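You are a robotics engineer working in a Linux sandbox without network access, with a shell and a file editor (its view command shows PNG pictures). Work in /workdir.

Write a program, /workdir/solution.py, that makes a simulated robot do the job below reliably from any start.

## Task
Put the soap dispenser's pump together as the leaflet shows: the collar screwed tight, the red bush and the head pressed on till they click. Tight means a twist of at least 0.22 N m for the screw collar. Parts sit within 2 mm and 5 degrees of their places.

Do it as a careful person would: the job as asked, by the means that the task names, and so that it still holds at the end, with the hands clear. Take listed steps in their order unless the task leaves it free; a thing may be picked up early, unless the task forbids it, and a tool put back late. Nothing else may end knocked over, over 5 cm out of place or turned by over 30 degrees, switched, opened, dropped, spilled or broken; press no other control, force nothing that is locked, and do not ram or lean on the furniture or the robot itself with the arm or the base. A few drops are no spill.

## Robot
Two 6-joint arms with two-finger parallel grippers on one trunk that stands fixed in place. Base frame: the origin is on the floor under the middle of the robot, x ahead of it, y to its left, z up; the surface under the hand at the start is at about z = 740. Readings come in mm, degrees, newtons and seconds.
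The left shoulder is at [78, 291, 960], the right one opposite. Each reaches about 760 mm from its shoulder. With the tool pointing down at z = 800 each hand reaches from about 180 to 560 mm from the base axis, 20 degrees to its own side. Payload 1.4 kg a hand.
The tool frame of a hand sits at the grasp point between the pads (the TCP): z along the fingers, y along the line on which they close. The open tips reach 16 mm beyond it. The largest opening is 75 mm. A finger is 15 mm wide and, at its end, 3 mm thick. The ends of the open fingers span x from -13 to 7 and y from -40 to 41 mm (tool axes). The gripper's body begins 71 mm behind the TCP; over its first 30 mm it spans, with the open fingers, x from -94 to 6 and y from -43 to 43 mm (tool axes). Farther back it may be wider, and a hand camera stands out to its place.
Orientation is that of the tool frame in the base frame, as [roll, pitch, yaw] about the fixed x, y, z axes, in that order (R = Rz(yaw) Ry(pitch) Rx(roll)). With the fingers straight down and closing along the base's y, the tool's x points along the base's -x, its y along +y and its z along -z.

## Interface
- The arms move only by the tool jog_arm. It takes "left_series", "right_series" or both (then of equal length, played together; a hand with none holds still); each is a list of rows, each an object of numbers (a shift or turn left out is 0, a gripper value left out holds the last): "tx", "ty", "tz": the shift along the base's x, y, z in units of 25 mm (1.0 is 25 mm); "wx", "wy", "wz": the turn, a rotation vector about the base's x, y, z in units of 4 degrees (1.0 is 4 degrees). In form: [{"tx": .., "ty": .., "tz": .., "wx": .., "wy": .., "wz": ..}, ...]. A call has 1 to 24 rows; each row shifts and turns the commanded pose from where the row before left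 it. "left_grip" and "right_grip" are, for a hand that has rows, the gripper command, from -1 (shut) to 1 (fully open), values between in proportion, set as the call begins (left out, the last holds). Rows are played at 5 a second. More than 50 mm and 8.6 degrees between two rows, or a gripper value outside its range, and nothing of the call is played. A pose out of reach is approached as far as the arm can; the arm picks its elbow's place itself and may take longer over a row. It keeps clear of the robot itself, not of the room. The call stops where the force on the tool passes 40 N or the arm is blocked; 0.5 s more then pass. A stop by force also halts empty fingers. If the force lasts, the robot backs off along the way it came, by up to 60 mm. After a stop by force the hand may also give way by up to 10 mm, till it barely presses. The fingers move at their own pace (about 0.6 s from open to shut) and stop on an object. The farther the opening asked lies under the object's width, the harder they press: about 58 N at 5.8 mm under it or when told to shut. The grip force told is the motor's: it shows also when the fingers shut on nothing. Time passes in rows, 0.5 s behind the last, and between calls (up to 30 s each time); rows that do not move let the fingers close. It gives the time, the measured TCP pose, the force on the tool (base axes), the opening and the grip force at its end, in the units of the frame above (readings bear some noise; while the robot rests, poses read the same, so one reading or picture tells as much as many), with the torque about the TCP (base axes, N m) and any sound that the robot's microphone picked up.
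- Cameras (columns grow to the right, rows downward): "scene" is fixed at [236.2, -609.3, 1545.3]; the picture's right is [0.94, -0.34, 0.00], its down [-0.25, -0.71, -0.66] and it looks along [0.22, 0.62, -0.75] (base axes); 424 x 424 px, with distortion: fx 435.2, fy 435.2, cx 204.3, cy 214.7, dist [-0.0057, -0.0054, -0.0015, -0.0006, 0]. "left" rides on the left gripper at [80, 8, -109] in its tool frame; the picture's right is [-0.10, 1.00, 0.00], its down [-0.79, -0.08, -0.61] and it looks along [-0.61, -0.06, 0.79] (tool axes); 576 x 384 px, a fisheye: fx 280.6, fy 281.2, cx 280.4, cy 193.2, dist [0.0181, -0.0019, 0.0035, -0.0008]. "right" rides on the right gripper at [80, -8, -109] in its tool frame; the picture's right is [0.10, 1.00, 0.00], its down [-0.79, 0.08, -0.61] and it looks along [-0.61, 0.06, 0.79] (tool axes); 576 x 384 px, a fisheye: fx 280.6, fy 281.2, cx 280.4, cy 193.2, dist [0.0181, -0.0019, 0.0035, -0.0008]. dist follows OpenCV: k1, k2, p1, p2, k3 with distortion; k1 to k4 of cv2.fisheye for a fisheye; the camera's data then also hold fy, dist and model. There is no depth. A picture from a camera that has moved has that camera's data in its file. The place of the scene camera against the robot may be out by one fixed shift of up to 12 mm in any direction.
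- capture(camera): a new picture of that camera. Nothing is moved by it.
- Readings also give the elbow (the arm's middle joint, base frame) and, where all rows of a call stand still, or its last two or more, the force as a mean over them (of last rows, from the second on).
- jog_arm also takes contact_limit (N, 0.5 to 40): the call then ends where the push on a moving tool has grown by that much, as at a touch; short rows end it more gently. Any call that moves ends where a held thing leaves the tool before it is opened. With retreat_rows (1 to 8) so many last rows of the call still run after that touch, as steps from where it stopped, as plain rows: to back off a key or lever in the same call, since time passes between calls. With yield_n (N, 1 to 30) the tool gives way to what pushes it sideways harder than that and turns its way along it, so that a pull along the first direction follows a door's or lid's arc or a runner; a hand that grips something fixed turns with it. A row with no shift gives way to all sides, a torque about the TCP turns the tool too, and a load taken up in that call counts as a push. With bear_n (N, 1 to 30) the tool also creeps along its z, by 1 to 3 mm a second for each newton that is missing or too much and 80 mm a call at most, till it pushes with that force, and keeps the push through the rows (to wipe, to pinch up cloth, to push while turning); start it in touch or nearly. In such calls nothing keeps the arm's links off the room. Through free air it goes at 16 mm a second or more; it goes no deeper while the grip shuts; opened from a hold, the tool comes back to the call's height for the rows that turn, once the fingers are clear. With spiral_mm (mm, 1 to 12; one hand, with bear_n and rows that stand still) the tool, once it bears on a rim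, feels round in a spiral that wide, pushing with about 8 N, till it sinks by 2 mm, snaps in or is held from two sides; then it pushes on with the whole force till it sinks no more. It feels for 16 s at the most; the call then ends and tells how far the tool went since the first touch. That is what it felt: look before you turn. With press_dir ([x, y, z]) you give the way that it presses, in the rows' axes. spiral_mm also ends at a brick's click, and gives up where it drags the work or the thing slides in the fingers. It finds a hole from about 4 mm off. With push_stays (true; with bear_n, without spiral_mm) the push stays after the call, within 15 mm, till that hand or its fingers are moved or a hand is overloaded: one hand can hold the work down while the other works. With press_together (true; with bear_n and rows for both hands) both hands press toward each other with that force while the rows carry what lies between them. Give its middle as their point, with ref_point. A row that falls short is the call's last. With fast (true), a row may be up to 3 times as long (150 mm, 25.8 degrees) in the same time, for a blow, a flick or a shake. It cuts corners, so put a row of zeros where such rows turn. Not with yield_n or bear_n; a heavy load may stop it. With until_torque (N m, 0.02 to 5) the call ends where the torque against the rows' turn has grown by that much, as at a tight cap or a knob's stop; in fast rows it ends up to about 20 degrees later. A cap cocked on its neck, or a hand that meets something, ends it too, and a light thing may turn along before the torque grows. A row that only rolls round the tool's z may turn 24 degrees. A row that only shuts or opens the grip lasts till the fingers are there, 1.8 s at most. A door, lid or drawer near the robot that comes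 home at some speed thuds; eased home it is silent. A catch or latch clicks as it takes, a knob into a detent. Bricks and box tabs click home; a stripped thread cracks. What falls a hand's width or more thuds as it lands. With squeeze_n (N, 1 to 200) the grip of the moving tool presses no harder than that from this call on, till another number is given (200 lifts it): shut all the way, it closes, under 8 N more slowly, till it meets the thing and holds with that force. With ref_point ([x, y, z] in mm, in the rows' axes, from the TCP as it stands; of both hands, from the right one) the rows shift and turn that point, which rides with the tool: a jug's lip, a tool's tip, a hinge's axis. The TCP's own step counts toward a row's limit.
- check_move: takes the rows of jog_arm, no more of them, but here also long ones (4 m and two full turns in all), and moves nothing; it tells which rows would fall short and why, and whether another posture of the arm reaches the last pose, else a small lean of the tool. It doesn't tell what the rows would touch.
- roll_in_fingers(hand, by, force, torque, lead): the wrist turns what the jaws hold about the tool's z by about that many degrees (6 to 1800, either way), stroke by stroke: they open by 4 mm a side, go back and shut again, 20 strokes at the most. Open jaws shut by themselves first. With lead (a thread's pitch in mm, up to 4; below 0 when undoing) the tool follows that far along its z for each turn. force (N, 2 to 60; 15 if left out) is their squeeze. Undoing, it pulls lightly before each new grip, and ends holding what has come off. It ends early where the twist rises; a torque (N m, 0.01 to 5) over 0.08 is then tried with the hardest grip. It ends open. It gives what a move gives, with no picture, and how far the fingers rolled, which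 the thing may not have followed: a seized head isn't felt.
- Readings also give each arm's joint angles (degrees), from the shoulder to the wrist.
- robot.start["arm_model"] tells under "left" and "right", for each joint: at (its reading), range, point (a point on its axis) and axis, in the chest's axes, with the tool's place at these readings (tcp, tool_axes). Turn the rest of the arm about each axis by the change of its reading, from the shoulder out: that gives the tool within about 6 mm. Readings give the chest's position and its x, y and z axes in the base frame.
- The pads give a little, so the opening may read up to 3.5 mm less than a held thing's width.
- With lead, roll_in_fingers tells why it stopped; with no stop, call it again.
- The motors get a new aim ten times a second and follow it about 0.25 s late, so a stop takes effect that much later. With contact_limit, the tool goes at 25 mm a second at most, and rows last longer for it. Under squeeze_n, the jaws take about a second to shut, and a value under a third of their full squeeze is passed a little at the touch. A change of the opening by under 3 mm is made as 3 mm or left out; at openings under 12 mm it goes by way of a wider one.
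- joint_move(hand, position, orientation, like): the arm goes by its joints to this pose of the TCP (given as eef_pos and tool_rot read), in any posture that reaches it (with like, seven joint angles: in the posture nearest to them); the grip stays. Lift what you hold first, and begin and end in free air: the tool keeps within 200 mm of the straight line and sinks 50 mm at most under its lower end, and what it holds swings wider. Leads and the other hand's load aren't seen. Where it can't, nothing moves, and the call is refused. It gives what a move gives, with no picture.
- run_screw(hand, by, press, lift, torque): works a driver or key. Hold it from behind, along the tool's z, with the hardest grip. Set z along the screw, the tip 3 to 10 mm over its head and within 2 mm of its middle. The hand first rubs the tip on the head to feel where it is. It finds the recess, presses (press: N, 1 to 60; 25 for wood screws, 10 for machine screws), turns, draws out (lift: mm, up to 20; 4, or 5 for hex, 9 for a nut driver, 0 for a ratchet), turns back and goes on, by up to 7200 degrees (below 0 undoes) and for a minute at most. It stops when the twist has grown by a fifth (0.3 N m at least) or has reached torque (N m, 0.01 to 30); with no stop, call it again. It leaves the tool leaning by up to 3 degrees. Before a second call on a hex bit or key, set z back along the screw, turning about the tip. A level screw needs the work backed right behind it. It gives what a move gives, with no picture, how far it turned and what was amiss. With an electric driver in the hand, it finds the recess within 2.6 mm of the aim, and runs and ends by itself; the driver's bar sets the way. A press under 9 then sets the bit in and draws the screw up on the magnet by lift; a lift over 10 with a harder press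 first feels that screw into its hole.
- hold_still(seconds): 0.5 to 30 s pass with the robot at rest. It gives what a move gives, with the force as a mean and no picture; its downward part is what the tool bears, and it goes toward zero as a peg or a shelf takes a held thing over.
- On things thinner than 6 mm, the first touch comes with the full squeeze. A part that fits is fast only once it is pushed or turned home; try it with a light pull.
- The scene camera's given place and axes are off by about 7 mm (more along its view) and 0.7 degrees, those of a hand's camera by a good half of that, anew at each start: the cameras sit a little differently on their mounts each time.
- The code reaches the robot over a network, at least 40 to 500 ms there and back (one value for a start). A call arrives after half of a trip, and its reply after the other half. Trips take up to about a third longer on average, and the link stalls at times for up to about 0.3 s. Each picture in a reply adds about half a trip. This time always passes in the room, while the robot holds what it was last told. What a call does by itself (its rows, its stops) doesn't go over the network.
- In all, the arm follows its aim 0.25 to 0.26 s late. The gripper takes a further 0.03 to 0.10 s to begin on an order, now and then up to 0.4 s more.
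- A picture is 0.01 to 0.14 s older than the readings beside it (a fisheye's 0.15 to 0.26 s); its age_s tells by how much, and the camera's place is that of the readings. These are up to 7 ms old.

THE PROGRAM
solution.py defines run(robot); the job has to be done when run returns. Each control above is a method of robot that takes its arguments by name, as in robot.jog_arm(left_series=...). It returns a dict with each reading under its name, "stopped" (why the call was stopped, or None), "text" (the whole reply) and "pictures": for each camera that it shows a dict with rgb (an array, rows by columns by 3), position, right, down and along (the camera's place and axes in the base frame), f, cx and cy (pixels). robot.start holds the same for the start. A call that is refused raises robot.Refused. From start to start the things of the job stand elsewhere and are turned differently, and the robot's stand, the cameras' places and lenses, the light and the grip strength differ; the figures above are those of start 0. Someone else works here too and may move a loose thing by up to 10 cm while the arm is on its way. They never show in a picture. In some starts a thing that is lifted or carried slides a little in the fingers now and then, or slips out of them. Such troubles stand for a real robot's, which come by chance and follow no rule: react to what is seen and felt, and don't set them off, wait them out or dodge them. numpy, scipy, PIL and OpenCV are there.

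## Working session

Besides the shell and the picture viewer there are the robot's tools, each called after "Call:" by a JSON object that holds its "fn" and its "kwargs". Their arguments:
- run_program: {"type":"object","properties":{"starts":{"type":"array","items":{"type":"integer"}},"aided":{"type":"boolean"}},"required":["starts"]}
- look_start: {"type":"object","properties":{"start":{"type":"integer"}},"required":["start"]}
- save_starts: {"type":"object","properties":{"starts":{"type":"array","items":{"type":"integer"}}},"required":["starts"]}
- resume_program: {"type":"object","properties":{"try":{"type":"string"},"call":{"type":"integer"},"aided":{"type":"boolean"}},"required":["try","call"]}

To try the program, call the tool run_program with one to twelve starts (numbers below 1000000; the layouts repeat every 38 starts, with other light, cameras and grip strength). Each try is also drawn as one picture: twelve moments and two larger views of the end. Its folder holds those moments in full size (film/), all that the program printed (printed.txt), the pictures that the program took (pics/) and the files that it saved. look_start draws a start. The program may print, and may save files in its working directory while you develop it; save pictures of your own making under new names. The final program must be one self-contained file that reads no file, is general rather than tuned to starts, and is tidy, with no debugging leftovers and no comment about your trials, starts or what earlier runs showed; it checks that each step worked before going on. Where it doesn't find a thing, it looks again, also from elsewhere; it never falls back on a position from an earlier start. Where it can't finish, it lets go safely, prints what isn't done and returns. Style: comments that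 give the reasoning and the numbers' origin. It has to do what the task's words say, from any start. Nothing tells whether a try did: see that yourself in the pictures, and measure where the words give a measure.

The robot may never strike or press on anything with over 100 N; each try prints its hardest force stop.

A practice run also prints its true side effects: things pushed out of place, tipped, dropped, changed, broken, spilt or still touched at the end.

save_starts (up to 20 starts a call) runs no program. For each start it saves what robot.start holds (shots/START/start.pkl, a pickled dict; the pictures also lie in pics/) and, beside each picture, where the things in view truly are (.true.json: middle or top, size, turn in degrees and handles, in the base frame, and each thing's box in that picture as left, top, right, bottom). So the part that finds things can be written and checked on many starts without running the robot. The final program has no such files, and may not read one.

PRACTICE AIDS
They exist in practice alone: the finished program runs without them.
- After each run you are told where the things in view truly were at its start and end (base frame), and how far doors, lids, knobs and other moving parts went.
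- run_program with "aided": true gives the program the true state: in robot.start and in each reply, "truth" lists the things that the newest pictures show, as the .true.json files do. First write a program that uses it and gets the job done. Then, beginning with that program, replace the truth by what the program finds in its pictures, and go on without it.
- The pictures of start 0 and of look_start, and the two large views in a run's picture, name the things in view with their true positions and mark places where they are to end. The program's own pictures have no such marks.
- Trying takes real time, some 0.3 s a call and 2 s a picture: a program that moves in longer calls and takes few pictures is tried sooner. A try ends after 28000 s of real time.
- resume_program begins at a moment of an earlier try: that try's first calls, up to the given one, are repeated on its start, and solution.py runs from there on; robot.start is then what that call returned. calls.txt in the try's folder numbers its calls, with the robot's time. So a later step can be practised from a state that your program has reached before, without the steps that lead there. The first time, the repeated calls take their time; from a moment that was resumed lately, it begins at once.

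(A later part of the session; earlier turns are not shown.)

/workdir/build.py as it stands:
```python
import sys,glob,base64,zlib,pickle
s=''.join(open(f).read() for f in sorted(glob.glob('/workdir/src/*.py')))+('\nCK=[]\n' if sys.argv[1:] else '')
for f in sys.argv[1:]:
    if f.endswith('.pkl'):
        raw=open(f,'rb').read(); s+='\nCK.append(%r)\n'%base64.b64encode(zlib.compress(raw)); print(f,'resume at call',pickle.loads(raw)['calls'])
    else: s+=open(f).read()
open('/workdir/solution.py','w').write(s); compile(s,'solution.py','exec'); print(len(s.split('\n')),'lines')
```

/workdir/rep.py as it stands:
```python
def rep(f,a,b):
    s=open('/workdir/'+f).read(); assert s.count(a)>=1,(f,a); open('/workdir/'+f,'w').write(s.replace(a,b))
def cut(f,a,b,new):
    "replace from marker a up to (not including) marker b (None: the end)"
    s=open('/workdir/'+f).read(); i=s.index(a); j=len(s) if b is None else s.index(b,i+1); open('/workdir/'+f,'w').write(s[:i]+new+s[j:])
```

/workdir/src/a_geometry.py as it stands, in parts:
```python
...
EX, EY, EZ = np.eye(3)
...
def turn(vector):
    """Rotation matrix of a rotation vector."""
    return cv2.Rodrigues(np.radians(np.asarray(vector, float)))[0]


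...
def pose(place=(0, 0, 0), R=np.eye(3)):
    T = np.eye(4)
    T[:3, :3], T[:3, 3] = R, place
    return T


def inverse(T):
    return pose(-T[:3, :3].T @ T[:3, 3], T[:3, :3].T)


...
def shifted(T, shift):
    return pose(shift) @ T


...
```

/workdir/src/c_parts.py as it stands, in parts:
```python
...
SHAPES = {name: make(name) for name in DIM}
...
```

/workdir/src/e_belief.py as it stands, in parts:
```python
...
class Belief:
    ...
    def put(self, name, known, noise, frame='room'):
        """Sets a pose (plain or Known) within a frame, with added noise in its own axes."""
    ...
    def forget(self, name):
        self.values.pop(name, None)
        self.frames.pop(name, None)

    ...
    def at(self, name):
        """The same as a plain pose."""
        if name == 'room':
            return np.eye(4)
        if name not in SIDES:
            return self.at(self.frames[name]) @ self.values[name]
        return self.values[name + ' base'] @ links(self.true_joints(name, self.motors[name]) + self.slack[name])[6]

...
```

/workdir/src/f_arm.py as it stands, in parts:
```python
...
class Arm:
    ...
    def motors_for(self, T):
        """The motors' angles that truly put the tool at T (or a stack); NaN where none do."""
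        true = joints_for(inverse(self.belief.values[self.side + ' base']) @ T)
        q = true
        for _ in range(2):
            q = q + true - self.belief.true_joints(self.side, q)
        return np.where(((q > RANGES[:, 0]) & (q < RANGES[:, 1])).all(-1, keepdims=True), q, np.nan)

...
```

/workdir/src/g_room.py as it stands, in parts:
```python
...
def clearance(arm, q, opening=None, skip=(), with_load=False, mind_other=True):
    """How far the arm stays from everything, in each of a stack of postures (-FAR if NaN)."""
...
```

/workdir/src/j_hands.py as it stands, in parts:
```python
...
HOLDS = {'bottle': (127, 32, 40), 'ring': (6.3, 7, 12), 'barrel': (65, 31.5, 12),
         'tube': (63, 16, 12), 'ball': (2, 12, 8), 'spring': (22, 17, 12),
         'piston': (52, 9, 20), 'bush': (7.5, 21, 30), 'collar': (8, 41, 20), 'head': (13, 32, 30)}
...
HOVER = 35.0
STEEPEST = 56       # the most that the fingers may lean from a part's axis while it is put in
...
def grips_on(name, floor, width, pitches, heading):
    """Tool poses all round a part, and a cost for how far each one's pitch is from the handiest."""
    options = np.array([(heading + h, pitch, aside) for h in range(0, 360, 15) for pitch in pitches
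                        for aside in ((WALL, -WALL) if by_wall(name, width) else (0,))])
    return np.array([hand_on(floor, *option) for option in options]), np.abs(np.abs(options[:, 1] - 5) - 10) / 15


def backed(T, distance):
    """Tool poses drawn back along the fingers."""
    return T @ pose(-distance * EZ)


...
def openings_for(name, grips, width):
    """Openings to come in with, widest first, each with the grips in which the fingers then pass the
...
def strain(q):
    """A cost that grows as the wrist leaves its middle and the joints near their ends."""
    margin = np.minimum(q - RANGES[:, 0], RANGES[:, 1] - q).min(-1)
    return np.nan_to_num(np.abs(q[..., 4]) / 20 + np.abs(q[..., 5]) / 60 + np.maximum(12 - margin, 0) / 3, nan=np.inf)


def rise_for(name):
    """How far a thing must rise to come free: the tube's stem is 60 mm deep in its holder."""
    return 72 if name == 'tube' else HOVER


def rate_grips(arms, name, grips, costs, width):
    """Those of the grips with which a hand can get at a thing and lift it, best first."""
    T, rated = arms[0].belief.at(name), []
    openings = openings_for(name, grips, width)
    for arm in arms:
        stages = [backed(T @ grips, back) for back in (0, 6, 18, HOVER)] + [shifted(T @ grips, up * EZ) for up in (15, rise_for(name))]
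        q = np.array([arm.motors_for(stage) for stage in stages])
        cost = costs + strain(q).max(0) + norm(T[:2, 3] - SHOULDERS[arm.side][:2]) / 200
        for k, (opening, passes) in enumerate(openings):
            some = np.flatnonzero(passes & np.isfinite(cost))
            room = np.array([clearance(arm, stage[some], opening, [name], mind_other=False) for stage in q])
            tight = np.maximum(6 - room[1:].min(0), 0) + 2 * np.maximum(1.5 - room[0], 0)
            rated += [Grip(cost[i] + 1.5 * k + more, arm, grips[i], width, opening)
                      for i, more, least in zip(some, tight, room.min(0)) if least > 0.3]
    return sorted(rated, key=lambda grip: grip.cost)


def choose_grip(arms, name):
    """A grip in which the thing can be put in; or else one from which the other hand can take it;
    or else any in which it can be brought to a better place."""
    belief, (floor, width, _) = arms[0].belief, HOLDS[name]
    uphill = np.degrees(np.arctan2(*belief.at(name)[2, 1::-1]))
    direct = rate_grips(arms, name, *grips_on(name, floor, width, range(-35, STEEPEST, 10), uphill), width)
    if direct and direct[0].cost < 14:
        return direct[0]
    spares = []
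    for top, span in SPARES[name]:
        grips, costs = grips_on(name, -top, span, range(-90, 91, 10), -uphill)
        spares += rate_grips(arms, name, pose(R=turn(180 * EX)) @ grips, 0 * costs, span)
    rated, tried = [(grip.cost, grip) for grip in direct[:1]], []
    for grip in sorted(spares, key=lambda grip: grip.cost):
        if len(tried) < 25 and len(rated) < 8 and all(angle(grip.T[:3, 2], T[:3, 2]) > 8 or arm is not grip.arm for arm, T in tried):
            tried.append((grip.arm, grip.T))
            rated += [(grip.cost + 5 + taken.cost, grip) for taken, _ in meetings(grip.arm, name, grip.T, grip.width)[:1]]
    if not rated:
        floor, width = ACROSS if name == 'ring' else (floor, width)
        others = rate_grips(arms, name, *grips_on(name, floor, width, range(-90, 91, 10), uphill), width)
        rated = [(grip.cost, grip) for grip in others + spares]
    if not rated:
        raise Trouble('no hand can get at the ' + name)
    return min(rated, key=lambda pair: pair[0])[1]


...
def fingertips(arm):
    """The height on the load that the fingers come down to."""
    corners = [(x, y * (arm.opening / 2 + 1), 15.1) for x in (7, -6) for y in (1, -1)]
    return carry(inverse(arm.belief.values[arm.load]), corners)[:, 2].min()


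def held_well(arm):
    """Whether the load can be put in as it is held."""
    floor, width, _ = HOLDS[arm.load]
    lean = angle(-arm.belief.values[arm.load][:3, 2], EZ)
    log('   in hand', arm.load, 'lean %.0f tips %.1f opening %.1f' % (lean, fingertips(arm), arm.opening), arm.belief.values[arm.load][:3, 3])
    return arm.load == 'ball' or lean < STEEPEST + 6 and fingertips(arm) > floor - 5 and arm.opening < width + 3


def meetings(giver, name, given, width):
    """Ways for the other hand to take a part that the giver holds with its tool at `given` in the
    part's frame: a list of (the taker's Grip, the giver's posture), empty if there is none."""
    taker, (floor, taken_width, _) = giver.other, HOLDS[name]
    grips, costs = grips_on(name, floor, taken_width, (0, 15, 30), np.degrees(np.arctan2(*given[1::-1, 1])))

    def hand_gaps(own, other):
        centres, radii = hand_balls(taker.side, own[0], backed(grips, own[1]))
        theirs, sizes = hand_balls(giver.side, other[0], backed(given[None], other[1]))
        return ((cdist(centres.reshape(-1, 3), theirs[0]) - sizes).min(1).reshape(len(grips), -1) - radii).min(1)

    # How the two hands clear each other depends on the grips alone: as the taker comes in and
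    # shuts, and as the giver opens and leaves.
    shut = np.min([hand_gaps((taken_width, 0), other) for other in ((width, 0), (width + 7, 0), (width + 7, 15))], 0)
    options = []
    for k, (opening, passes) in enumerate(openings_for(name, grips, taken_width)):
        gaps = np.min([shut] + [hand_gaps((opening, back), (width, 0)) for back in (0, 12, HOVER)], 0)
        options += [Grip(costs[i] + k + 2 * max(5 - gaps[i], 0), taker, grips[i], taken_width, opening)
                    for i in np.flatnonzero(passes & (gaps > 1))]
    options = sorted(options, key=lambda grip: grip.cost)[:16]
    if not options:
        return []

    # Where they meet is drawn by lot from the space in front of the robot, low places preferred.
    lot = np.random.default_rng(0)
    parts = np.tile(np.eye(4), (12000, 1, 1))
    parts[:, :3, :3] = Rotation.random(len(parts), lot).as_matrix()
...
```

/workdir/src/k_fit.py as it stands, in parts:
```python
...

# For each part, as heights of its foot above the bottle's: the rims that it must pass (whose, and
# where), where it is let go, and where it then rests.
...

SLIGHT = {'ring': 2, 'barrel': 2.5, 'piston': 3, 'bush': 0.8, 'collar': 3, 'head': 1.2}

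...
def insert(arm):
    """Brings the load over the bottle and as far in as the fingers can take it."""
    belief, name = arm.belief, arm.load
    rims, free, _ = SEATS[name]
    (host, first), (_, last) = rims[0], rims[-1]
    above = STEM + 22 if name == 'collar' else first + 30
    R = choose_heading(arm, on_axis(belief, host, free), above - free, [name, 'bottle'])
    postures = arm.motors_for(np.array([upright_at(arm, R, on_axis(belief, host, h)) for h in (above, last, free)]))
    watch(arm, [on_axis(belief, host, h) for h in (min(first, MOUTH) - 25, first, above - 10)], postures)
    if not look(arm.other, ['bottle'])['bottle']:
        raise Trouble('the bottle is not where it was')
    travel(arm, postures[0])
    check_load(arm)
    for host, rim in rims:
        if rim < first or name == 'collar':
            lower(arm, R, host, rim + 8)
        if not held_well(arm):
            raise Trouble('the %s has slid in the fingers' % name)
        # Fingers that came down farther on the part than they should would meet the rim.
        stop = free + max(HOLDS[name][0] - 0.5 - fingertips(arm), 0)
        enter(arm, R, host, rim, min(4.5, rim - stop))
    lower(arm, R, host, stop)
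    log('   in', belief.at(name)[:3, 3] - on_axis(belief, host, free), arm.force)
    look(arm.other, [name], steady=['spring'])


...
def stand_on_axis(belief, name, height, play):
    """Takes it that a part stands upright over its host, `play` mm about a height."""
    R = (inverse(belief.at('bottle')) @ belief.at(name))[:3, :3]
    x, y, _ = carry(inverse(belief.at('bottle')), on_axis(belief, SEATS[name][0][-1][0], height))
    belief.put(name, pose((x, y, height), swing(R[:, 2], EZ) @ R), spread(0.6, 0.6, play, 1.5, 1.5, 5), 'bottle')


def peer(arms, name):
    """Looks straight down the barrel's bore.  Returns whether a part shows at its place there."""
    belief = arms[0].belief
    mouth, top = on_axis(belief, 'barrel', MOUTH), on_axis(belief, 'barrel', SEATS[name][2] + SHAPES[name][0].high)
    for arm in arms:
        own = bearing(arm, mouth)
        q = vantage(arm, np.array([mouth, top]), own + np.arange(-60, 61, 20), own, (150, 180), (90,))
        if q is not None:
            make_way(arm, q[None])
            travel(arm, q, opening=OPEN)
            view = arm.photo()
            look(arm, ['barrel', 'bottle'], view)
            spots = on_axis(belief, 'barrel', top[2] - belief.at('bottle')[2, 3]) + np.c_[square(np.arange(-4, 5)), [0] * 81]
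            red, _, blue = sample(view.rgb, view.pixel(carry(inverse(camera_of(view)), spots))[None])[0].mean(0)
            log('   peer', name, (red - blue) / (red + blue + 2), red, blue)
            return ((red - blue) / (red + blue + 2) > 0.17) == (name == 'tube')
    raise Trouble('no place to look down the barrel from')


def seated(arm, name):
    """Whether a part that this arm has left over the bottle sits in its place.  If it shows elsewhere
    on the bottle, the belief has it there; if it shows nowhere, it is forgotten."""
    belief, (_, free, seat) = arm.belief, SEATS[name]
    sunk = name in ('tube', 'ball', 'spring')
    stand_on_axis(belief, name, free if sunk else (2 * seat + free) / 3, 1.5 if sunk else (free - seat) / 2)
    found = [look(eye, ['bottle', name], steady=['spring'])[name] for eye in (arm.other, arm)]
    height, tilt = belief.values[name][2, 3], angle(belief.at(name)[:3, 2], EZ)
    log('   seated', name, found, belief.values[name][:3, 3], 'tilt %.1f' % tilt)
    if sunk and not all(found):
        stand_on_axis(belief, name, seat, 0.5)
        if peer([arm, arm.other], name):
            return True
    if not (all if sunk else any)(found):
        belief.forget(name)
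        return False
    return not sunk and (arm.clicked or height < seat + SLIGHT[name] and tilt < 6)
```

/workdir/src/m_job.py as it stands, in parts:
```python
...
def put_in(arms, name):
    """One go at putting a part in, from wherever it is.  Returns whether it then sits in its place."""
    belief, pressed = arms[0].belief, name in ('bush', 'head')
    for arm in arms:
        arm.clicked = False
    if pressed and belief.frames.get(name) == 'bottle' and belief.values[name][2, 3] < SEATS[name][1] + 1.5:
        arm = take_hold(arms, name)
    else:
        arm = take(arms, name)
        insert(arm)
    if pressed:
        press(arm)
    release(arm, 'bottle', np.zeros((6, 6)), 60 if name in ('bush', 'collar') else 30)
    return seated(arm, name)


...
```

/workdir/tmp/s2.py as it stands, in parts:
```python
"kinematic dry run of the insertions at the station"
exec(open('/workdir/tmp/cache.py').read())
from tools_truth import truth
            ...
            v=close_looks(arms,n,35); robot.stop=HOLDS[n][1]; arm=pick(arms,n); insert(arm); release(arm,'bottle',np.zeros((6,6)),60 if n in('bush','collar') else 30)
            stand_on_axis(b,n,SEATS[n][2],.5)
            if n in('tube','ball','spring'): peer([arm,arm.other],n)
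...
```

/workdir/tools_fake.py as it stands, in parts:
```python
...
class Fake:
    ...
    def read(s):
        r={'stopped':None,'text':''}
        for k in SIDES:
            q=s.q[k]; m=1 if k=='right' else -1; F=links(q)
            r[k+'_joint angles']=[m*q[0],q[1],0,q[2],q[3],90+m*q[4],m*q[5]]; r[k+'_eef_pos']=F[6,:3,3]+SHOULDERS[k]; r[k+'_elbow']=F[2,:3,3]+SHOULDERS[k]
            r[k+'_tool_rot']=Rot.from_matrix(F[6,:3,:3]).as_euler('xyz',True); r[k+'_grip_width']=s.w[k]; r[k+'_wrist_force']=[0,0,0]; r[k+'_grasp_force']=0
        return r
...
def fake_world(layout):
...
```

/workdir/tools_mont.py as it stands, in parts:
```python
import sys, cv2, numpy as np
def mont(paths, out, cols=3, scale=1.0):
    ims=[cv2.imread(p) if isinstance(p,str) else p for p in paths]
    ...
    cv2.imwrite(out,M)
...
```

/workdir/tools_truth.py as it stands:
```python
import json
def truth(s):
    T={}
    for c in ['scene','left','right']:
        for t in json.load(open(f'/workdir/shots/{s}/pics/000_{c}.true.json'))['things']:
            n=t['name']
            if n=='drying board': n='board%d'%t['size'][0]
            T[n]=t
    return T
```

```bash
cd /workdir && cp -r src tmp/src_bak5 && cat > /tmp/p.py <<'EOF'
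import sys; sys.path.insert(0,'/workdir')
from rep import rep, cut
f='/workdir/src/j_hands.py'
rep(f,'''def rate_grips(arms, name, grips, costs, width):
    """Those of the grips with which a hand can get at a thing and lift it, best first."""
''','''def delivery(arm, name, grips):
    """The strain of holding a part over the bottle in each of the grips, turned as suits the arm best.
    The bottle's top is so high that a hand with its fingers straight down may not get there."""
    if name == 'bottle':
        return np.zeros(len(grips))
    tools = np.array([pose(arm.belief.at('bottle')[:3, 3], turn(h * EZ)) for h in range(0, 360, 15)])[:, None] @ grips
    return np.max([strain(arm.motors_for(shifted(tools, up * EZ))) for up in (SEATS[name].free, SEATS[name].above + 5)], 0).min(0)


def rate_grips(arms, name, grips, costs, width, deliver=False):
    """Those of the grips with which a hand can get at a thing and lift it, best first."""
''')
rep(f,'''        for k, (opening, passes) in enumerate(openings):
            some = np.flatnonzero(passes & np.isfinite(cost))
''','''        cost += 0.5 * delivery(arm, name, grips) if deliver else 0
        for k, (opening, passes) in enumerate(openings):
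            some = np.flatnonzero(passes & np.isfinite(cost))
''')
rep(f,'''range(-35, STEEPEST, 10), uphill), width)
    if direct and direct[0].cost < 14:''','''range(-35, STEEPEST, 10), uphill), width, True)
    if direct and direct[0].cost < 15:''')
rep(f,'''    return arm.load == 'ball' or lean < STEEPEST + 6 and fingertips(arm) > floor - 5 and arm.opening < width + 3
''','''    fits = arm.load == 'ball' or lean < STEEPEST + 6 and fingertips(arm) > floor - 5 and arm.opening < width + 3
    return fits and np.isfinite(delivery(arm, arm.load, inverse(arm.belief.values[arm.load])[None])[0])
''')
rep(f,'''    grips, costs = grips_on(name, floor, taken_width, (0, 15, 30), np.degrees(np.arctan2(*given[1::-1, 1])))
''','''    grips, costs = grips_on(name, floor, taken_width, (0, 15, 30), np.degrees(np.arctan2(*given[1::-1, 1])))
    costs += 0.5 * delivery(taker, name, grips)
''')
rep(f,'''for i in np.flatnonzero(passes & (gaps > 1))]''','''for i in np.flatnonzero(passes & (gaps > 1) & np.isfinite(costs))]''')
f='/workdir/src/k_fit.py'
cut(f,'# For each part, as heights','SLIGHT =','''# For each part, as heights of its foot above the bottle's: where it is brought to, the rims that it
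# must pass (whose, and where), where it is let go, and where it then rests.
Seat = collections.namedtuple('Seat', 'above rims free rest')
BARREL = 77.6
MOUTH, STEM = BARREL + 80.2, 197
SEATS = {'ring': Seat(172, [('bottle', 142)], 138.5, 136),
         'barrel': Seat(176, [('ring', 146)], BARREL + 6, BARREL),
         'tube': Seat(MOUTH + 30, [('barrel', MOUTH), ('barrel', MOUTH - 60)], MOUTH - 62, 24),
         'ball': Seat(MOUTH + 30, [('barrel', MOUTH)], MOUTH - 0.5, 89),
         'spring': Seat(MOUTH + 30, [('barrel', MOUTH)], MOUTH - 20, 94),
         'piston': Seat(MOUTH + 30, [('barrel', MOUTH)], MOUTH - 18, 130),
         'bush': Seat(STEM + 30, [('piston', STEM), ('barrel', MOUTH)], MOUTH - 2, MOUTH - 5.8),
         'collar': Seat(STEM + 22, [('bottle', 149.5)], 140, 135),
         'head': Seat(STEM + 30, [('piston', STEM)], STEM - 3, STEM - 12)}

''')
rep(f,'''    rims, free, _ = SEATS[name]
    (host, first), (_, last) = rims[0], rims[-1]
    above = STEM + 22 if name == 'collar' else first + 30
''','''    above, rims, free, _ = SEATS[name]
    (host, first), (_, last) = rims[0], rims[-1]
''')
rep(f,"SEATS[name][0][-1][0]","SEATS[name].rims[-1][0]")
rep(f,"SEATS[name][2] + SHAPES","SEATS[name].rest + SHAPES")
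rep(f,"belief, (_, free, seat) = arm.belief, SEATS[name]","belief, (_, _, free, seat) = arm.belief, SEATS[name]")
rep('/workdir/src/m_job.py',"SEATS[name][1] + 1.5","SEATS[name].free + 1.5")
EOF
python3 /tmp/p.py; cat rep.py; sed -n 1,25p src/k_fit.py; sed -i 's/SEATS\[n\]\[2\]/SEATS[n].rest/g' tmp/s2.py; grep -n "SEATS\[" src/*.py dev_*.py tools_*.py tmp/g*.py; cat tmp/cache.py tools_fake.py
```

```text
def rep(f,a,b):
    s=open('/workdir/'+f).read(); assert s.count(a)>=1,(f,a); open('/workdir/'+f,'w').write(s.replace(a,b))
def cut(f,a,b,new):
    "replace from marker a up to (not including) marker b (None: the end)"
    s=open('/workdir/'+f).read(); i=s.index(a); j=len(s) if b is None else s.index(b,i+1); open('/workdir/'+f,'w').write(s[:i]+new+s[j:])


# ======================================================================================
# Putting a part in.
# ======================================================================================

# For each part, as heights of its foot above the bottle's: the rims that it must pass (whose, and
# where), where it is let go, and where it then rests.
BARREL = 77.6
MOUTH, STEM = BARREL + 80.2, 197
SEATS = {'ring': ([('bottle', 142)], 138.5, 136),
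         'barrel': ([('ring', 146)], BARREL + 6, BARREL),
         'tube': ([('barrel', MOUTH), ('barrel', MOUTH - 60)], MOUTH - 62, 24),
         'ball': ([('barrel', MOUTH)], MOUTH - 0.5, 89),
         'spring': ([('barrel', MOUTH)], MOUTH - 20, 94),
         'piston': ([('barrel', MOUTH)], MOUTH - 18, 130),
         'bush': ([('piston', STEM), ('barrel', MOUTH)], MOUTH - 2, MOUTH - 5.8),
         'collar': ([('bottle', 149.5)], 140, 135),
         'head': ([('piston', STEM)], STEM - 3, STEM - 12)}

SLIGHT = {'ring': 2, 'barrel': 2.5, 'piston': 3, 'bush': 0.8, 'collar': 3, 'head': 1.2}


def on_axis(belief, host, height):
    """The point at a height above the bottle's foot that lies over the top of the host."""
src/k_fit.py:112:    rims, free, _ = SEATS[name]
src/k_fit.py:149:    x, y, _ = carry(inverse(belief.at('bottle')), on_axis(belief, SEATS[name][0][-1][0], height))
src/k_fit.py:156:    mouth, top = on_axis(belief, 'barrel', MOUTH), on_axis(belief, 'barrel', SEATS[name][2] + SHAPES[name][0].high)
src/k_fit.py:175:    belief, (_, free, seat) = arm.belief, SEATS[name]
src/m_job.py:105:    if pressed and belief.frames.get(name) == 'bottle' and belief.values[name][2, 3] < SEATS[name][1] + 1.5:
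"caches the calibrated belief of each tape"
import sys; sys.path.insert(0,'/workdir')
import tools_dev; from tools_dev import *; tools_dev.load(globals()); exec(open('/workdir/tools_fake.py').read()); exec(open('/workdir/tools_rec.py').read())
import os
from tools_mont import mont
TAPES=[d for d in sorted(glob.glob('/workdir/runs/0[34][90]_start*')) if '030_' not in d]
def world(d):
    global log
    robot,b,arms=tape_world(d); views=[]; it=frames_of(robot,arms); rest=[]; f='/workdir/tmp/cal_%s.pkl'%d.split('/')[-1]; T={}
    for a,v,tag,t in it:
        if tag in('start','survey'):
            views.append(v); T=t
            if not os.path.exists(f): learn_mount(a,v)
        else: v.tag=tag; v.truth=t; rest.append(v)
    if not os.path.exists(f):
        l=log; log=lambda *a:0
        find_boards(arms,views); b.put('leaflet',find_leaflet(views),spread(5,25,.1,.1,.1,2)); log=l; pickle.dump((b.values,b.cov,b.frames),open(f,'wb'))
    b.values,b.cov,b.frames=pickle.load(open(f,'rb'))
    return robot,b,arms,views,rest,T
def draw(view,name,T,size=150):
    o=Outline(view,SHAPES[name],inverse(camera_of(view))@T,bodies_in(view,SHAPES),3)
    if o.count<3: return np.zeros((size,size,3),np.uint8)
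    return show(view,[(o.project(inverse(camera_of(view))@T)[0],(0,255,0))],size,crop=14)
"kinematic stand-in, exec after load()"
from tools_truth import truth
from scipy.spatial.transform import Rotation as Rot
import time
class Fake:
    def __init__(s):
        s.q={k:HOME[k].copy() for k in SIDES}; s.T={k:links(s.q[k])[6] for k in SIDES}; s.w={k:75. for k in SIDES}; s.start=s.read(); s.calls=0; s.rows=0; s.stop=0
    def read(s):
        r={'stopped':None,'text':''}
        for k in SIDES:
            q=s.q[k]; m=1 if k=='right' else -1; F=links(q)
            r[k+'_joint angles']=[m*q[0],q[1],0,q[2],q[3],90+m*q[4],m*q[5]]; r[k+'_eef_pos']=F[6,:3,3]+SHOULDERS[k]; r[k+'_elbow']=F[2,:3,3]+SHOULDERS[k]
            r[k+'_tool_rot']=Rot.from_matrix(F[6,:3,:3]).as_euler('xyz',True); r[k+'_grip_width']=s.w[k]; r[k+'_wrist_force']=[0,0,0]; r[k+'_grasp_force']=0
        return r
    def jog_arm(s,**o):
        s.calls+=1
        for k in SIDES:
            for row in o.get(k+'_series',[]):
                s.rows+=1; T=s.T[k]; s.T[k]=pose(T[:3,3]+25*np.array([row['tx'],row['ty'],row['tz']]),turn(4*np.array([row['wx'],row['wy'],row['wz']]))@T[:3,:3])
                q=joints_for(s.T[k])
                if not np.isnan(q).any(): s.q[k]=np.clip(s.q[k],q-DEAD_BAND,q+DEAD_BAND)
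            if k+'_grip' in o: s.w[k]=max((o[k+'_grip']+1)*37.5,s.stop if o[k+'_grip']<=-.99 else 0)
        return s.read()
def fake_world(layout):
    robot=Fake(); b=Belief(SHAPES); arms=[Arm(k,robot,b) for k in SIDES]; arms[0].other,arms[1].other=arms[1],arms[0]
    for t in truth(layout).values():
        n=tname(t)
        if n in SHAPES and t['tilt']<3:
            T=pose([*t['centre'][:2],t['foot_top_z'][0]],turn(t['yaw']*EZ))
            if n=='head': T=T@pose([0,13,0],turn(-90*EZ))
            if n=='leaflet': T=T@pose([0,-96,0],turn(90*EZ))
            b.put(n,T,spread(.5,.5,.1,.1,.1,.5))
    return robot,b,arms
def fake_from(f):
    d=pickle.load(open(f,'rb')); robot=Fake(); b=Belief(SHAPES); b.__dict__.update(d['b'])
    arms=[Arm.__new__(Arm) for _ in SIDES]
    for a,o,s in zip(arms,arms[::-1],d['arms']):
        a.__dict__.update(s); a.robot,a.belief,a.other=robot,b,o; robot.q[a.side]=a.q.copy(); a.sag=np.zeros(6); a.aim=a.q.copy(); robot.T[a.side]=links(a.q)[6]; robot.w[a.side]=a.opening
    return robot,b,arms
log=printTraceback (most recent call last):
  File "/tmp/p.py", line 4, in <module>
    rep(f,'''def rate_grips(arms, name, grips, costs, width):
    ~~~^^^^^^^^^^^^^^^^^^^^^^^^^^^^^^^^^^^^^^^^^^^^^^^^^^^^^^
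        """Those of the grips with which a hand can get at a thing and lift it, best first."""
        ^^^^^^^^^^^^^^^^^^^^^^^^^^^^^^^^^^^^^^^^^^^^^^^^^^^^^^^^^^^^^^^^^^^^^^^^^^^^^^^^^^^^^^
    ...<10 lines>...
        """Those of the grips with which a hand can get at a thing and lift it, best first."""
        ^^^^^^^^^^^^^^^^^^^^^^^^^^^^^^^^^^^^^^^^^^^^^^^^^^^^^^^^^^^^^^^^^^^^^^^^^^^^^^^^^^^^^^
    ''')
    ^^^^
  File "/workdir/rep.py", line 2, in rep
    s=open('/workdir/'+f).read(); assert s.count(a)>=1,(f,a); open('/workdir/'+f,'w').write(s.replace(a,b))
      ~~~~^^^^^^^^^^^^^^^
FileNotFoundError: [Errno 2] No such file or directory: '/workdir//workdir/src/j_hands.py'
```

```bash
cd /workdir && export OMP_NUM_THREADS=1 && sed -i "s#'/workdir/src/#'src/#g" /tmp/p.py && python3 /tmp/p.py && (python3 tmp/s2.py 0 1 2 3 5 6 7 9 10 11 12 > tmp/s2a.txt 2>&1 & python3 tmp/s2.py 13 14 15 17 18 19 20 21 22 23 25 > tmp/s2b.txt 2>&1; wait; cat tmp/s2a.txt tmp/s2b.txt)
```

```text
0 [320.  10.] r2 l2 r2 l2 l2 r2 l2 r2 l2 noroute 0 calls 197 41s
1 [350.   0.] r2 l2 r2 l2 r2 r2 l2 r2 l2 noroute 0 calls 195 37s
2 [340.   0.] r2 r2 r2 l2 r2 r2 l2 l2 l2 noroute 0 calls 195 36s
3 [350.   0.] r2 l2 r2 l2 r2 r2 l2 r2 l2 noroute 0 calls 195 35s
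5 [320. -20.] r2 l2 r2 r2 r2 r2 l2 r2 l2 noroute 0 calls 190 43s
6 [350.   0.] l2 l2 r2 l2 r2 r2 l2 r2 r2 noroute 0 calls 195 39s
7 [300.   0.] r2 l2 r2 r2 r2 l2 r2 l2 noroute 0 calls 175 42s
9 [330.  10.] r2 l2 r2 l2 r2 r2 l2 r2 l2 noroute 1 calls 199 51s
10 [340. -50.] r0 l2 r2 r2 r2 l2 r0 r2 noroute 0 calls 170 51s
11 [350.   0.] r2 l2 r2 l2 r2 r2 l2 r2 l2 noroute 0 calls 195 31s
12 [350.   0.] r2 l2 r2 l2 r2 r2 l2 l2 l2 noroute 0 calls 195 33s
13 [380.  60.] l2 l2 r2 l2 r2 r2 l2 l0 l2 noroute 0 calls 190 46s
14 [320. -10.] r0 l2 r2 r2 r2 r2 r2 l2 r2 noroute 0 calls 191 43s
15 [350.  10.] r2 l2 r2 r2 r2 l2 r2 l2 noroute 0 calls 175 35s
17 [350.   0.] r2 l2 r2 l2 r2 r2 l2 r2 l2 noroute 0 calls 198 40s
18 [400.  10.] l2 l2 r2 l2 r2 r2 l2 r2 l2 noroute 0 calls 193 41s
19 [420.   0.] r0 l2 r2 l2 r2 r2 l2 r2 l2 noroute 0 calls 185 51s
20 [350.   0.] r2 l2 r2 l2 r2 r2 l2 r2 l2 noroute 0 calls 196 43s
21 [350.   0.] r2 l2 r2 l2 r2 r2 r2 r2 l2 noroute 0 calls 193 41s
22 [350.  10.] l0 l2 r2 l2 r2 l2 r0 l2 noroute 0 calls 171 44s
23 [370.  10.] l2 l2 r2 l2 r2 r2 l2 r2 l2 noroute 0 calls 195 43s
25 [350.   0.] r2 l2 r2 l2 l2 r2 r2 l2 head <no hand can get at the head> noroute 0 calls 183 28s
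```

```bash
cd /workdir && export OMP_NUM_THREADS=1 && cat tmp/g2.py; python3 tmp/g2.py 25:head; python3 - <<'EOF'
import sys; sys.path.insert(0,'/workdir')
from tools_truth import truth
for s in (25,10,13,14,19,22):
    for k,t in truth(s).items():
        if s==25 or t['tilt']>3: print(s,k,t['centre'],t['tilt'],t['foot_top_z'],t['yaw'])
EOF
```

```text
exec(open('/workdir/tmp/cache.py').read())
log=lambda *a:0
from tools_truth import truth
for arg in sys.argv[1:]:
    s,n=arg.split(':'); d=[d for d in TAPES if d.endswith('start'+s)][0]
    robot,b,arms=fake_world(0); b.values,b.cov,b.frames=pickle.load(open('/workdir/tmp/all_%s.pkl'%d.split('/')[-1],'rb'))
    for m in ['bottle',*SEATS]:
        if m==n: break
        b.forget(m)
    T=b.at(n); t=[t for t in truth(int(s)%38).values() if tname(t)==n][0]
    print(arg,'belief',carry(T,middle_of(n)),'axis',T[:3,2],'truth',t['centre'],t['tilt'],t['foot_top_z'])
    for m in SHAPES:
        if m in b.values and m!=n:
            dd=min(so.distance(carry(inverse(b.at(m)),[carry(T,middle_of(n))]))[0] for so in SHAPES[m])
            if dd<110: print('    near',m,'%.0f'%dd,b.at(m)[:3,3],b.at(m)[:3,0])
    floor,width,_=HOLDS[n]; uphill = np.degrees(np.arctan2(*T[2, 1::-1]))
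    sets=[('direct',grips_on(name:=n, floor, range(-35, STEEPEST, 10), 15, uphill)[0],width)]+[('spare',pose(R=turn(180*EX))@grips_on(n,-top,range(-90,91,10),0,-uphill)[0],w) for top,w in SPARES[n]]
    for tag,grips,w in sets:
      for arm in arms:
        stages = [backed(T @ grips, back) for back in (0, 6, 18, HOVER)] + [shifted(T @ grips, up * EZ) for up in (15, rise_for(n))]
        q = np.array([arm.motors_for(stage) for stage in stages]); ok=~np.isnan(q).any(2)
        ops=openings_for(n,grips,w); o,p=ops[-1]
        some=np.flatnonzero(ok.all(0)&p)
        room = np.array([clearance(arm, stage[some], o, [n], mind_other=False) for stage in q])
        print('  ',tag,arm.side,'reach',ok.sum(1),'passes',[p.sum() for _,p in ops],'both',len(some),'best room',room[:,room.min(0).argmax()] if len(some) else None)
25 soap dispenser [365.0, -81.0, 811.0] 0 [740.0, 882.0] -8.0
25 seal ring [647.0, -403.0, 745.0] 0 [740.0, 750.0] -26.0
25 pump barrel [473.0, 288.0, 780.0] 0 [740.0, 820.0] 4.0
25 dip tube [533.0, -350.0, 789.0] 0 [754.0, 824.0] -76.0
25 valve ball [526.0, 238.0, 758.0] 0 [752.0, 764.0] 149.0
25 pump spring [636.0, 95.0, 758.0] 0 [740.0, 776.0] -30.0
25 pump piston [517.0, -288.0, 785.0] 0 [752.0, 819.0] -76.0
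25 guide bush [544.0, -17.0, 747.0] 0 [740.0, 755.0] -158.0
25 screw collar [653.0, 214.0, 751.0] 0 [740.0, 763.0] -72.0
25 pump head [646.0, 22.0, 753.0] 0 [740.0, 765.0] -10.0
25 board256 [562.0, 177.0, 771.0] 0 [740.0, 802.0] -91.0
25 board320 [502.0, -226.0, 777.0] 0 [740.0, 814.0] -76.0
10 seal ring [373.0, -322.0, 754.0] 61 [734.0, 773.0] 79.0
10 screw collar [496.0, -180.0, 759.0] 24 [739.0, 779.0] -87.0
13 screw collar [336.0, -26.0, 759.0] 24 [736.0, 781.0] 82.0
14 seal ring [449.0, -166.0, 751.0] 33 [736.0, 766.0] 132.0
14 pump barrel [560.0, 131.0, 753.0] 86 [735.0, 771.0] 85.0
14 guide bush [527.0, -6.0, 747.0] 180 [740.0, 755.0] -54.0
19 seal ring [405.0, -180.0, 753.0] 58 [733.0, 773.0] -147.0
22 seal ring [458.0, -32.0, 752.0] 46 [732.0, 772.0] 81.0
22 screw collar [405.0, -232.0, 758.0] 22 [738.0, 779.0] -136.0Traceback (most recent call last):
  File "/workdir/tmp/g2.py", line 5, in <module>
    s,n=arg.split(':'); d=[d for d in TAPES if d.endswith('start'+s)][0]
                          ~~~~~~~~~~~~~~~~~~~~~~~~~~~~~~~~~~~~~~~~~~~^^^
IndexError: list index out of range
```

```bash
cd /workdir && export OMP_NUM_THREADS=1 && cat > tmp/g3.py <<'EOF'
exec(open('/workdir/tmp/cache.py').read())
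log=lambda *a:0
np.set_printoptions(precision=1,suppress=True,linewidth=150)
for arg in sys.argv[1:]:
    s,n=arg.split(':')
    robot,b,arms=fake_world(int(s))
    b.put('bottle',pose([350,0,740]),0)
    for m in SEATS:
        if m==n: break
        b.forget(m)
    T=b.at(n); print(T[:3,3],'spout',T[:3,0])
    floor,width,_=HOLDS[n]; uphill = np.degrees(np.arctan2(*T[2, 1::-1]))
    P=list(range(-90,91,10)); grips=grips_on(n, floor, width, P, uphill)[0]
    for arm in arms:
        stages = [backed(T @ grips, back) for back in (0, 6, 18, HOVER)] + [shifted(T @ grips, up * EZ) for up in (15, rise_for(n))]
        q = np.array([arm.motors_for(stage) for stage in stages]); ok=~np.isnan(q).any(2)
        o,p=openings_for(n,grips,width)[-1]
        room = np.array([clearance(arm, stage, o, [n], mind_other=False) for stage in q]).min(0)
        print(arm.side)
        for j,pitch in enumerate(P):
            row=''.join('#' if ok.all(0)[i] and p[i] and room[i]>.3 else 'c' if ok.all(0)[i] and p[i] else 'r' if ok.all(0)[i] else '.' if p[i] else ' ' for i in range(j,len(grips),len(P)))
            if set(row)-set('. '): print('%4d'%pitch,row)
EOF
python3 tmp/g3.py 25:head
```

```text
[648.3  34.8 740. ] spout [-0.2 -1.   0. ]
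left
  50 ...crrrr  .....      ...
  60 ..ccrrrrr .....      ...
  70 ..ccrrrrr  ...       ...
  80 ..ccrrrrr  ...       ...
  90 ..ccrrrrr  ...       ...
right
  50 ....    rr.....      ...
  60 ....   rrrcc...      ...
  70 ....  rrrrrc..       ...
  80 ....  rrrrrc..       ...
  90 ....  rrrrrc..       ...
```

```bash
cd /workdir && python3 build.py dev_hooks.py dev_run.py && cat dev_hooks.py
```

```text
2552 lines


# ---------------------------------------------------------------- development hooks
import os, pickle, time, sys
np.set_printoptions(suppress=True, linewidth=200, precision=2)
LOG = open('log.txt', 'w', buffering=1)
def log(*a): print(*a, file=LOG)
NAMES={'soap dispenser':'bottle','seal ring':'ring','pump barrel':'barrel','dip tube':'tube','valve ball':'ball','pump spring':'spring','pump piston':'piston','guide bush':'bush','screw collar':'collar','pump head':'head','leaflet':'leaflet'}
def tname(t): return NAMES.get(t['name']) or {320:'long',256:'short'}.get(int(t['size'][0]),t['name'])
HALF=dict(bottle=71,ring=5,barrel=40,tube=35,ball=6,spring=18,piston=33.5,bush=7.5,collar=11.4,head=13,long=37,short=31,leaflet=133)
def tpose(t):
    n=tname(t); T=pose([*t['centre'][:2],t['foot_top_z'][0]],turn(t['yaw']*EZ))
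    if n=='head': T=T@pose([0,13,0],turn(-90*EZ))
    if n=='leaflet': T=T@pose([0,-96,0],turn(90*EZ))
    return T
class Spy:
    def __init__(s,robot): s.robot=robot; s.start=robot.start; s.Refused=robot.Refused; s.calls=0; s.truth={}; s.pics=0; s.t0=time.time(); s.take(robot.start)
    def take(s,r):
        for t in r.get('truth') or []: s.truth[tname(t)]=t
    def __getattr__(s,n):
        def call(**k):
            if s.calls>BUDGET[0]: raise SystemError('call budget')
            r=getattr(s.robot,n)(**k); s.calls+=1; s.take(r)
            if n=='capture': s.pics+=1; s.last_pic=r['pictures'][k['camera']]
            odd=' / '.join(l for l in r['text'].split('\n') if l and not l.startswith(('left_','right_','chest','t:','truth','left joints','right joints')))
            if n!='capture' and (r.get('stopped') or odd): log('   !',s.calls,n,r.get('stopped'),'|',odd[:400])
            return r
        return call
BUDGET=[2500]; SPY=[None]; SHOTS=[]
def picture(view,marks,tag,crop=25,size=420):
    im=(255*np.clip(view.rgb[:,:,::-1]/200,0,1)**.75).astype(np.uint8); lo=np.zeros(2,int)
    marks=[m for m in marks if len(m[0])]
    if crop is not None and marks:
        U=np.vstack([m[0] for m in marks if m[2]] or [m[0] for m in marks]); lo=np.maximum(U.min(0)-crop,0).astype(int); hi=(U.max(0)+crop).astype(int); im=im[lo[1]:hi[1],lo[0]:hi[0]]
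    z=size/max(im.shape[:2]); im=cv2.resize(im,None,fx=z,fy=z,interpolation=cv2.INTER_CUBIC)
    for U,c,_ in marks:
        for u in (U-lo+.5)*z-.5: cv2.circle(im,(int(round(u[0])),int(round(u[1]))),0,c,-1)
    im=np.ascontiguousarray(im[::-1,::-1]); cv2.putText(im,tag,(2,12),cv2.FONT_HERSHEY_SIMPLEX,.42,(0,255,255),1,cv2.LINE_AA)
    os.makedirs('ov',exist_ok=True); cv2.imwrite('ov/%03d.jpg'%SPY[0].pics,im,[cv2.IMWRITE_JPEG_QUALITY,92])
_fit_thing=fit_thing; _look=look; MARKS=[]
def fit_thing(arm,view,name,noise=0.0):
    seen,f=_fit_thing(arm,view,name,noise); ok=f.count>0
    log('      fit',name+'*'*(np.ndim(noise)>0),f.count,'share %.2f surprise %.1f'%(f.share,f.surprise),gap(seen.T,f.T))
    if ok and MARKS is not None:
        u=f.outline.project(f.T)[0]; main=name not in('long','short','leaflet','bottle')
        MARKS.extend([(u[f.found>.5],(0,255,0),main),(u[f.found<=.5],(0,0,255),main)])
    return seen,f
def look(arm,names,view=None,steady=()):
    view=view or arm.photo(); MARKS.clear(); b=arm.belief
    log('   look #%d'%SPY[0].pics,arm.side,'call',SPY[0].calls)
    r=_look(arm,names,view,steady); picture(view,MARKS,'%d %s %s'%(SPY[0].pics,arm.side,','.join(names)))
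    pickle.dump(dict(grey=arm.grey,side=arm.side,names=names,camera=b.camera(arm.side).T,things={n:b.at(n) for n in SHAPES if n in b.values},tools={a.side:(a.tool,a.opening) for a in (arm,arm.other)},truth=dict(SPY[0].truth)),open('ov/%03d.pkl'%SPY[0].pics,'wb'))
    return r
def compare(b,names):
    for n in names:
        t=SPY[0].truth.get(n)
        if t and n in b.values:
            T=b.at(n); log('      %-7s belief'%n,carry(T,[13*(n=='head'),0,HALF[n]]),'tilt %.1f'%angle(T[:3,2],EZ),'sd',np.sqrt(np.diag(b.doubt(b.where(n))))[:3],'truth',t['centre'],t['tilt'],t['foot_top_z'])

_play=Arm.play; FL=open('forces.txt','w',buffering=1)
def play(self,aims,opening=None,**o):
    r=_play(self,aims,opening,**o)
    if not r: print(self.side,*np.r_[self.aim,self.q,self.sag,self.force,self.reply[self.side+'_moment']].round(3),file=FL)
    return r
Arm.play=play
```

Call:
{"fn": "run_program", "kwargs": {"starts": [4,8,2,5], "aided": true}}

```text
start 4: the program ran to its end; ended at 1375 s after 807 calls; force stops 0; side effects: none; picture: runs/042_start4/film.png
truly, at the start (base frame, mm): soap dispenser middle [516.0, -29.0, 811.0], turned 96.0 degrees; seal ring middle [569.0, -213.0, 745.0], turned 28.0 degrees; pump barrel middle [554.0, 174.0, 780.0], turned 119.0 degrees; dip tube middle [448.0, -413.0, 789.0], turned -83.0 degrees; valve ball middle [354.0, 80.0, 746.0], turned 103.0 degrees; pump spring middle [379.0, -86.0, 758.0], turned -132.0 degrees; pump piston middle [441.0, -350.0, 785.0], turned -83.0 degrees; guide bush middle [436.0, 31.0, 747.0], turned 68.0 degrees; screw collar middle [559.0, -126.0, 751.0], turned -116.0 degrees; pump head middle [478.0, 106.0, 765.0], turned 52.0 degrees; drying board middle [434.0, -286.0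, 777.0], turned -83.0 degrees; drying board middle [436.0, 173.0, 771.0], turned -88.0 degrees
truly, at the end (base frame, mm): soap dispenser middle [339.0, -11.0, 811.0], turned 113.0 degrees; pump barrel middle [338.0, -11.0, 858.0], turned 85.0 degrees; pump piston middle [338.0, -10.0, 903.0], turned -45.0 degrees; guide bush middle [338.0, -11.0, 900.0], turned 117.0 degrees; screw collar middle [339.0, -11.0, 880.0], turned -109.0 degrees; pump head middle [346.0, -21.0, 937.0], turned 34.0 degrees; drying board middle [433.0, -286.0, 777.0], turned -84.0 degrees; drying board middle [436.0, 173.0, 771.0], turned -88.0 degrees

start 8: the program ran to its end; ended at 639 s after 435 calls; force stops 0; side effects: pump collar is still touched; picture: runs/042_start8/film.png
truly, at the start (base frame, mm): soap dispenser middle [549.0, 10.0, 811.0], turned 177.0 degrees; seal ring middle [552.0, -155.0, 745.0], turned -140.0 degrees; pump barrel middle [445.0, 340.0, 780.0], turned 176.0 degrees; dip tube middle [455.0, -298.0, 789.0], turned -90.0 degrees; valve ball middle [382.0, 198.0, 746.0], turned 35.0 degrees; pump spring middle [390.0, -325.0, 758.0], turned 102.0 degrees; pump piston middle [455.0, -234.0, 785.0], turned -90.0 degrees; guide bush middle [431.0, 37.0, 747.0], turned 168.0 degrees; screw collar middle [368.0, 25.0, 751.0], turned -78.0 degrees; pump head middle [545.0, 217.0, 753.0], turned -34.0 degrees; drying board middle [474.0, 196.0, 771.0], turned -92.0 degrees; drying board middle [455.0, -170.0, 777.0], turned -90.0 degrees
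truly, at the end (base frame, mm): soap dispenser middle [349.0, -74.0, 811.0], turned -177.0 degrees; seal ring middle [349.0, -75.0, 881.0], turned -121.0 degrees; pump barrel middle [349.0, -74.0, 858.0], turned 116.0 degrees; pump piston middle [348.0, -74.0, 903.0], turned -64.0 degrees; guide bush middle [349.0, -74.0, 900.0], turned 157.0 degrees; screw collar middle [370.0, 29.0, 823.0], turned -78.0 degrees; pump head middle [545.0, 217.0, 753.0], turned -34.0 degrees; drying board middle [474.0, 196.0, 771.0], turned -92.0 degrees; drying board middle [454.0, -170.0, 777.0], turned -90.0 degrees; leaflet middle [721.0, 5.0, 873.0], turned -87.0 degrees
FAILED etails)
    ~~~~~~~~^^^^^^^^^^^^^^^^^^^^^^^^^
  File "solution.py", line 2437, in persist
    raise Trouble(what + ' failed')
<run_path>.Trouble: collar failed

start 2: the program ran to its end; ended at 1025 s after 614 calls; force stops 0; side effects: none; picture: runs/042_start2/film.png
truly, at the start (base frame, mm): soap dispenser middle [348.0, -244.0, 811.0], turned 25.0 degrees; seal ring middle [424.0, -38.0, 745.0], turned 56.0 degrees; pump barrel middle [499.0, -14.0, 780.0], turned 89.0 degrees; dip tube middle [509.0, -390.0, 789.0], turned -90.0 degrees; valve ball middle [403.0, 96.0, 746.0], turned 15.0 degrees; pump spring middle [421.0, -188.0, 758.0], turned -81.0 degrees; pump piston middle [509.0, -326.0, 785.0], turned -90.0 degrees; guide bush middle [423.0, 311.0, 747.0], turned -126.0 degrees; screw collar middle [573.0, 6.0, 751.0], turned 77.0 degrees; pump head middle [616.0, 277.0, 753.0], turned 118.0 degrees; drying board middle [508.0, -262.0, 777.0], turned -90.0 degrees; drying board middle [493.0, 204.0, 771.0], turned -85.0 degrees
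truly, at the end (base frame, mm): soap dispenser middle [334.0, 4.0, 811.0], turned 132.0 degrees; pump barrel middle [334.0, 4.0, 858.0], turned 73.0 degrees; pump piston middle [334.0, 4.0, 903.0], turned -48.0 degrees; guide bush middle [334.0, 4.0, 900.0], turned 178.0 degrees; screw collar middle [334.0, 4.0, 880.0], turned 77.0 degrees; pump head middle [347.0, 0.0, 937.0], turned 70.0 degrees; drying board middle [508.0, -262.0, 777.0], turned -90.0 degrees; drying board middle [493.0, 204.0, 771.0], turned -85.0 degrees

start 5: the program ran to its end; ended at 1332 s after 693 calls; force stops 0; side effects: pump spring is still touched; picture: runs/042_start5/film.png
truly, at the start (base frame, mm): soap dispenser middle [554.0, -124.0, 811.0], turned 172.0 degrees; seal ring middle [525.0, -282.0, 745.0], turned 35.0 degrees; pump barrel middle [435.0, 273.0, 792.0], turned -115.0 degrees; dip tube middle [423.0, -326.0, 789.0], turned -89.0 degrees; valve ball middle [434.0, -3.0, 746.0], turned 178.0 degrees; pump spring middle [370.0, -394.0, 758.0], turned 145.0 degrees; pump piston middle [422.0, -262.0, 785.0], turned -89.0 degrees; guide bush middle [388.0, 34.0, 747.0], turned 103.0 degrees; screw collar middle [524.0, -13.0, 751.0], turned -121.0 degrees; pump head middle [313.0, 101.0, 765.0], turned 60.0 degrees; drying board middle [361.0, 170.0, 771.0], turned -105.0 degrees; drying board middle [422.0, -198.0, 777.0], turned -89.0 degrees
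truly, at the end (base frame, mm): soap dispenser middle [245.0, -70.0, 769.0], turned 128.0 degrees; seal ring middle [189.0, -117.0, 769.0], turned 128.0 degrees; pump barrel middle [206.0, -102.0, 765.0], turned 141.0 degrees; pump spring middle [374.0, -393.0, 910.0], turned 146.0 degrees; pump piston middle [422.0, -262.0, 785.0], turned -90.0 degrees; guide bush middle [388.0, 34.0, 747.0], turned 103.0 degrees; screw collar middle [524.0, -13.0, 751.0], turned -121.0 degrees; pump head middle [313.0, 101.0, 765.0], turned 60.0 degrees; drying board middle [361.0, 170.0, 771.0], turned -105.0 degrees; drying board middle [421.0, -198.0, 777.0], turned -90.0 degrees
FAILED etails)
    ~~~~~~~~^^^^^^^^^^^^^^^^^^^^^^^^^
  File "solution.py", line 2437, in persist
    raise Trouble(what + ' failed')
<run_path>.Trouble: spring failed
```

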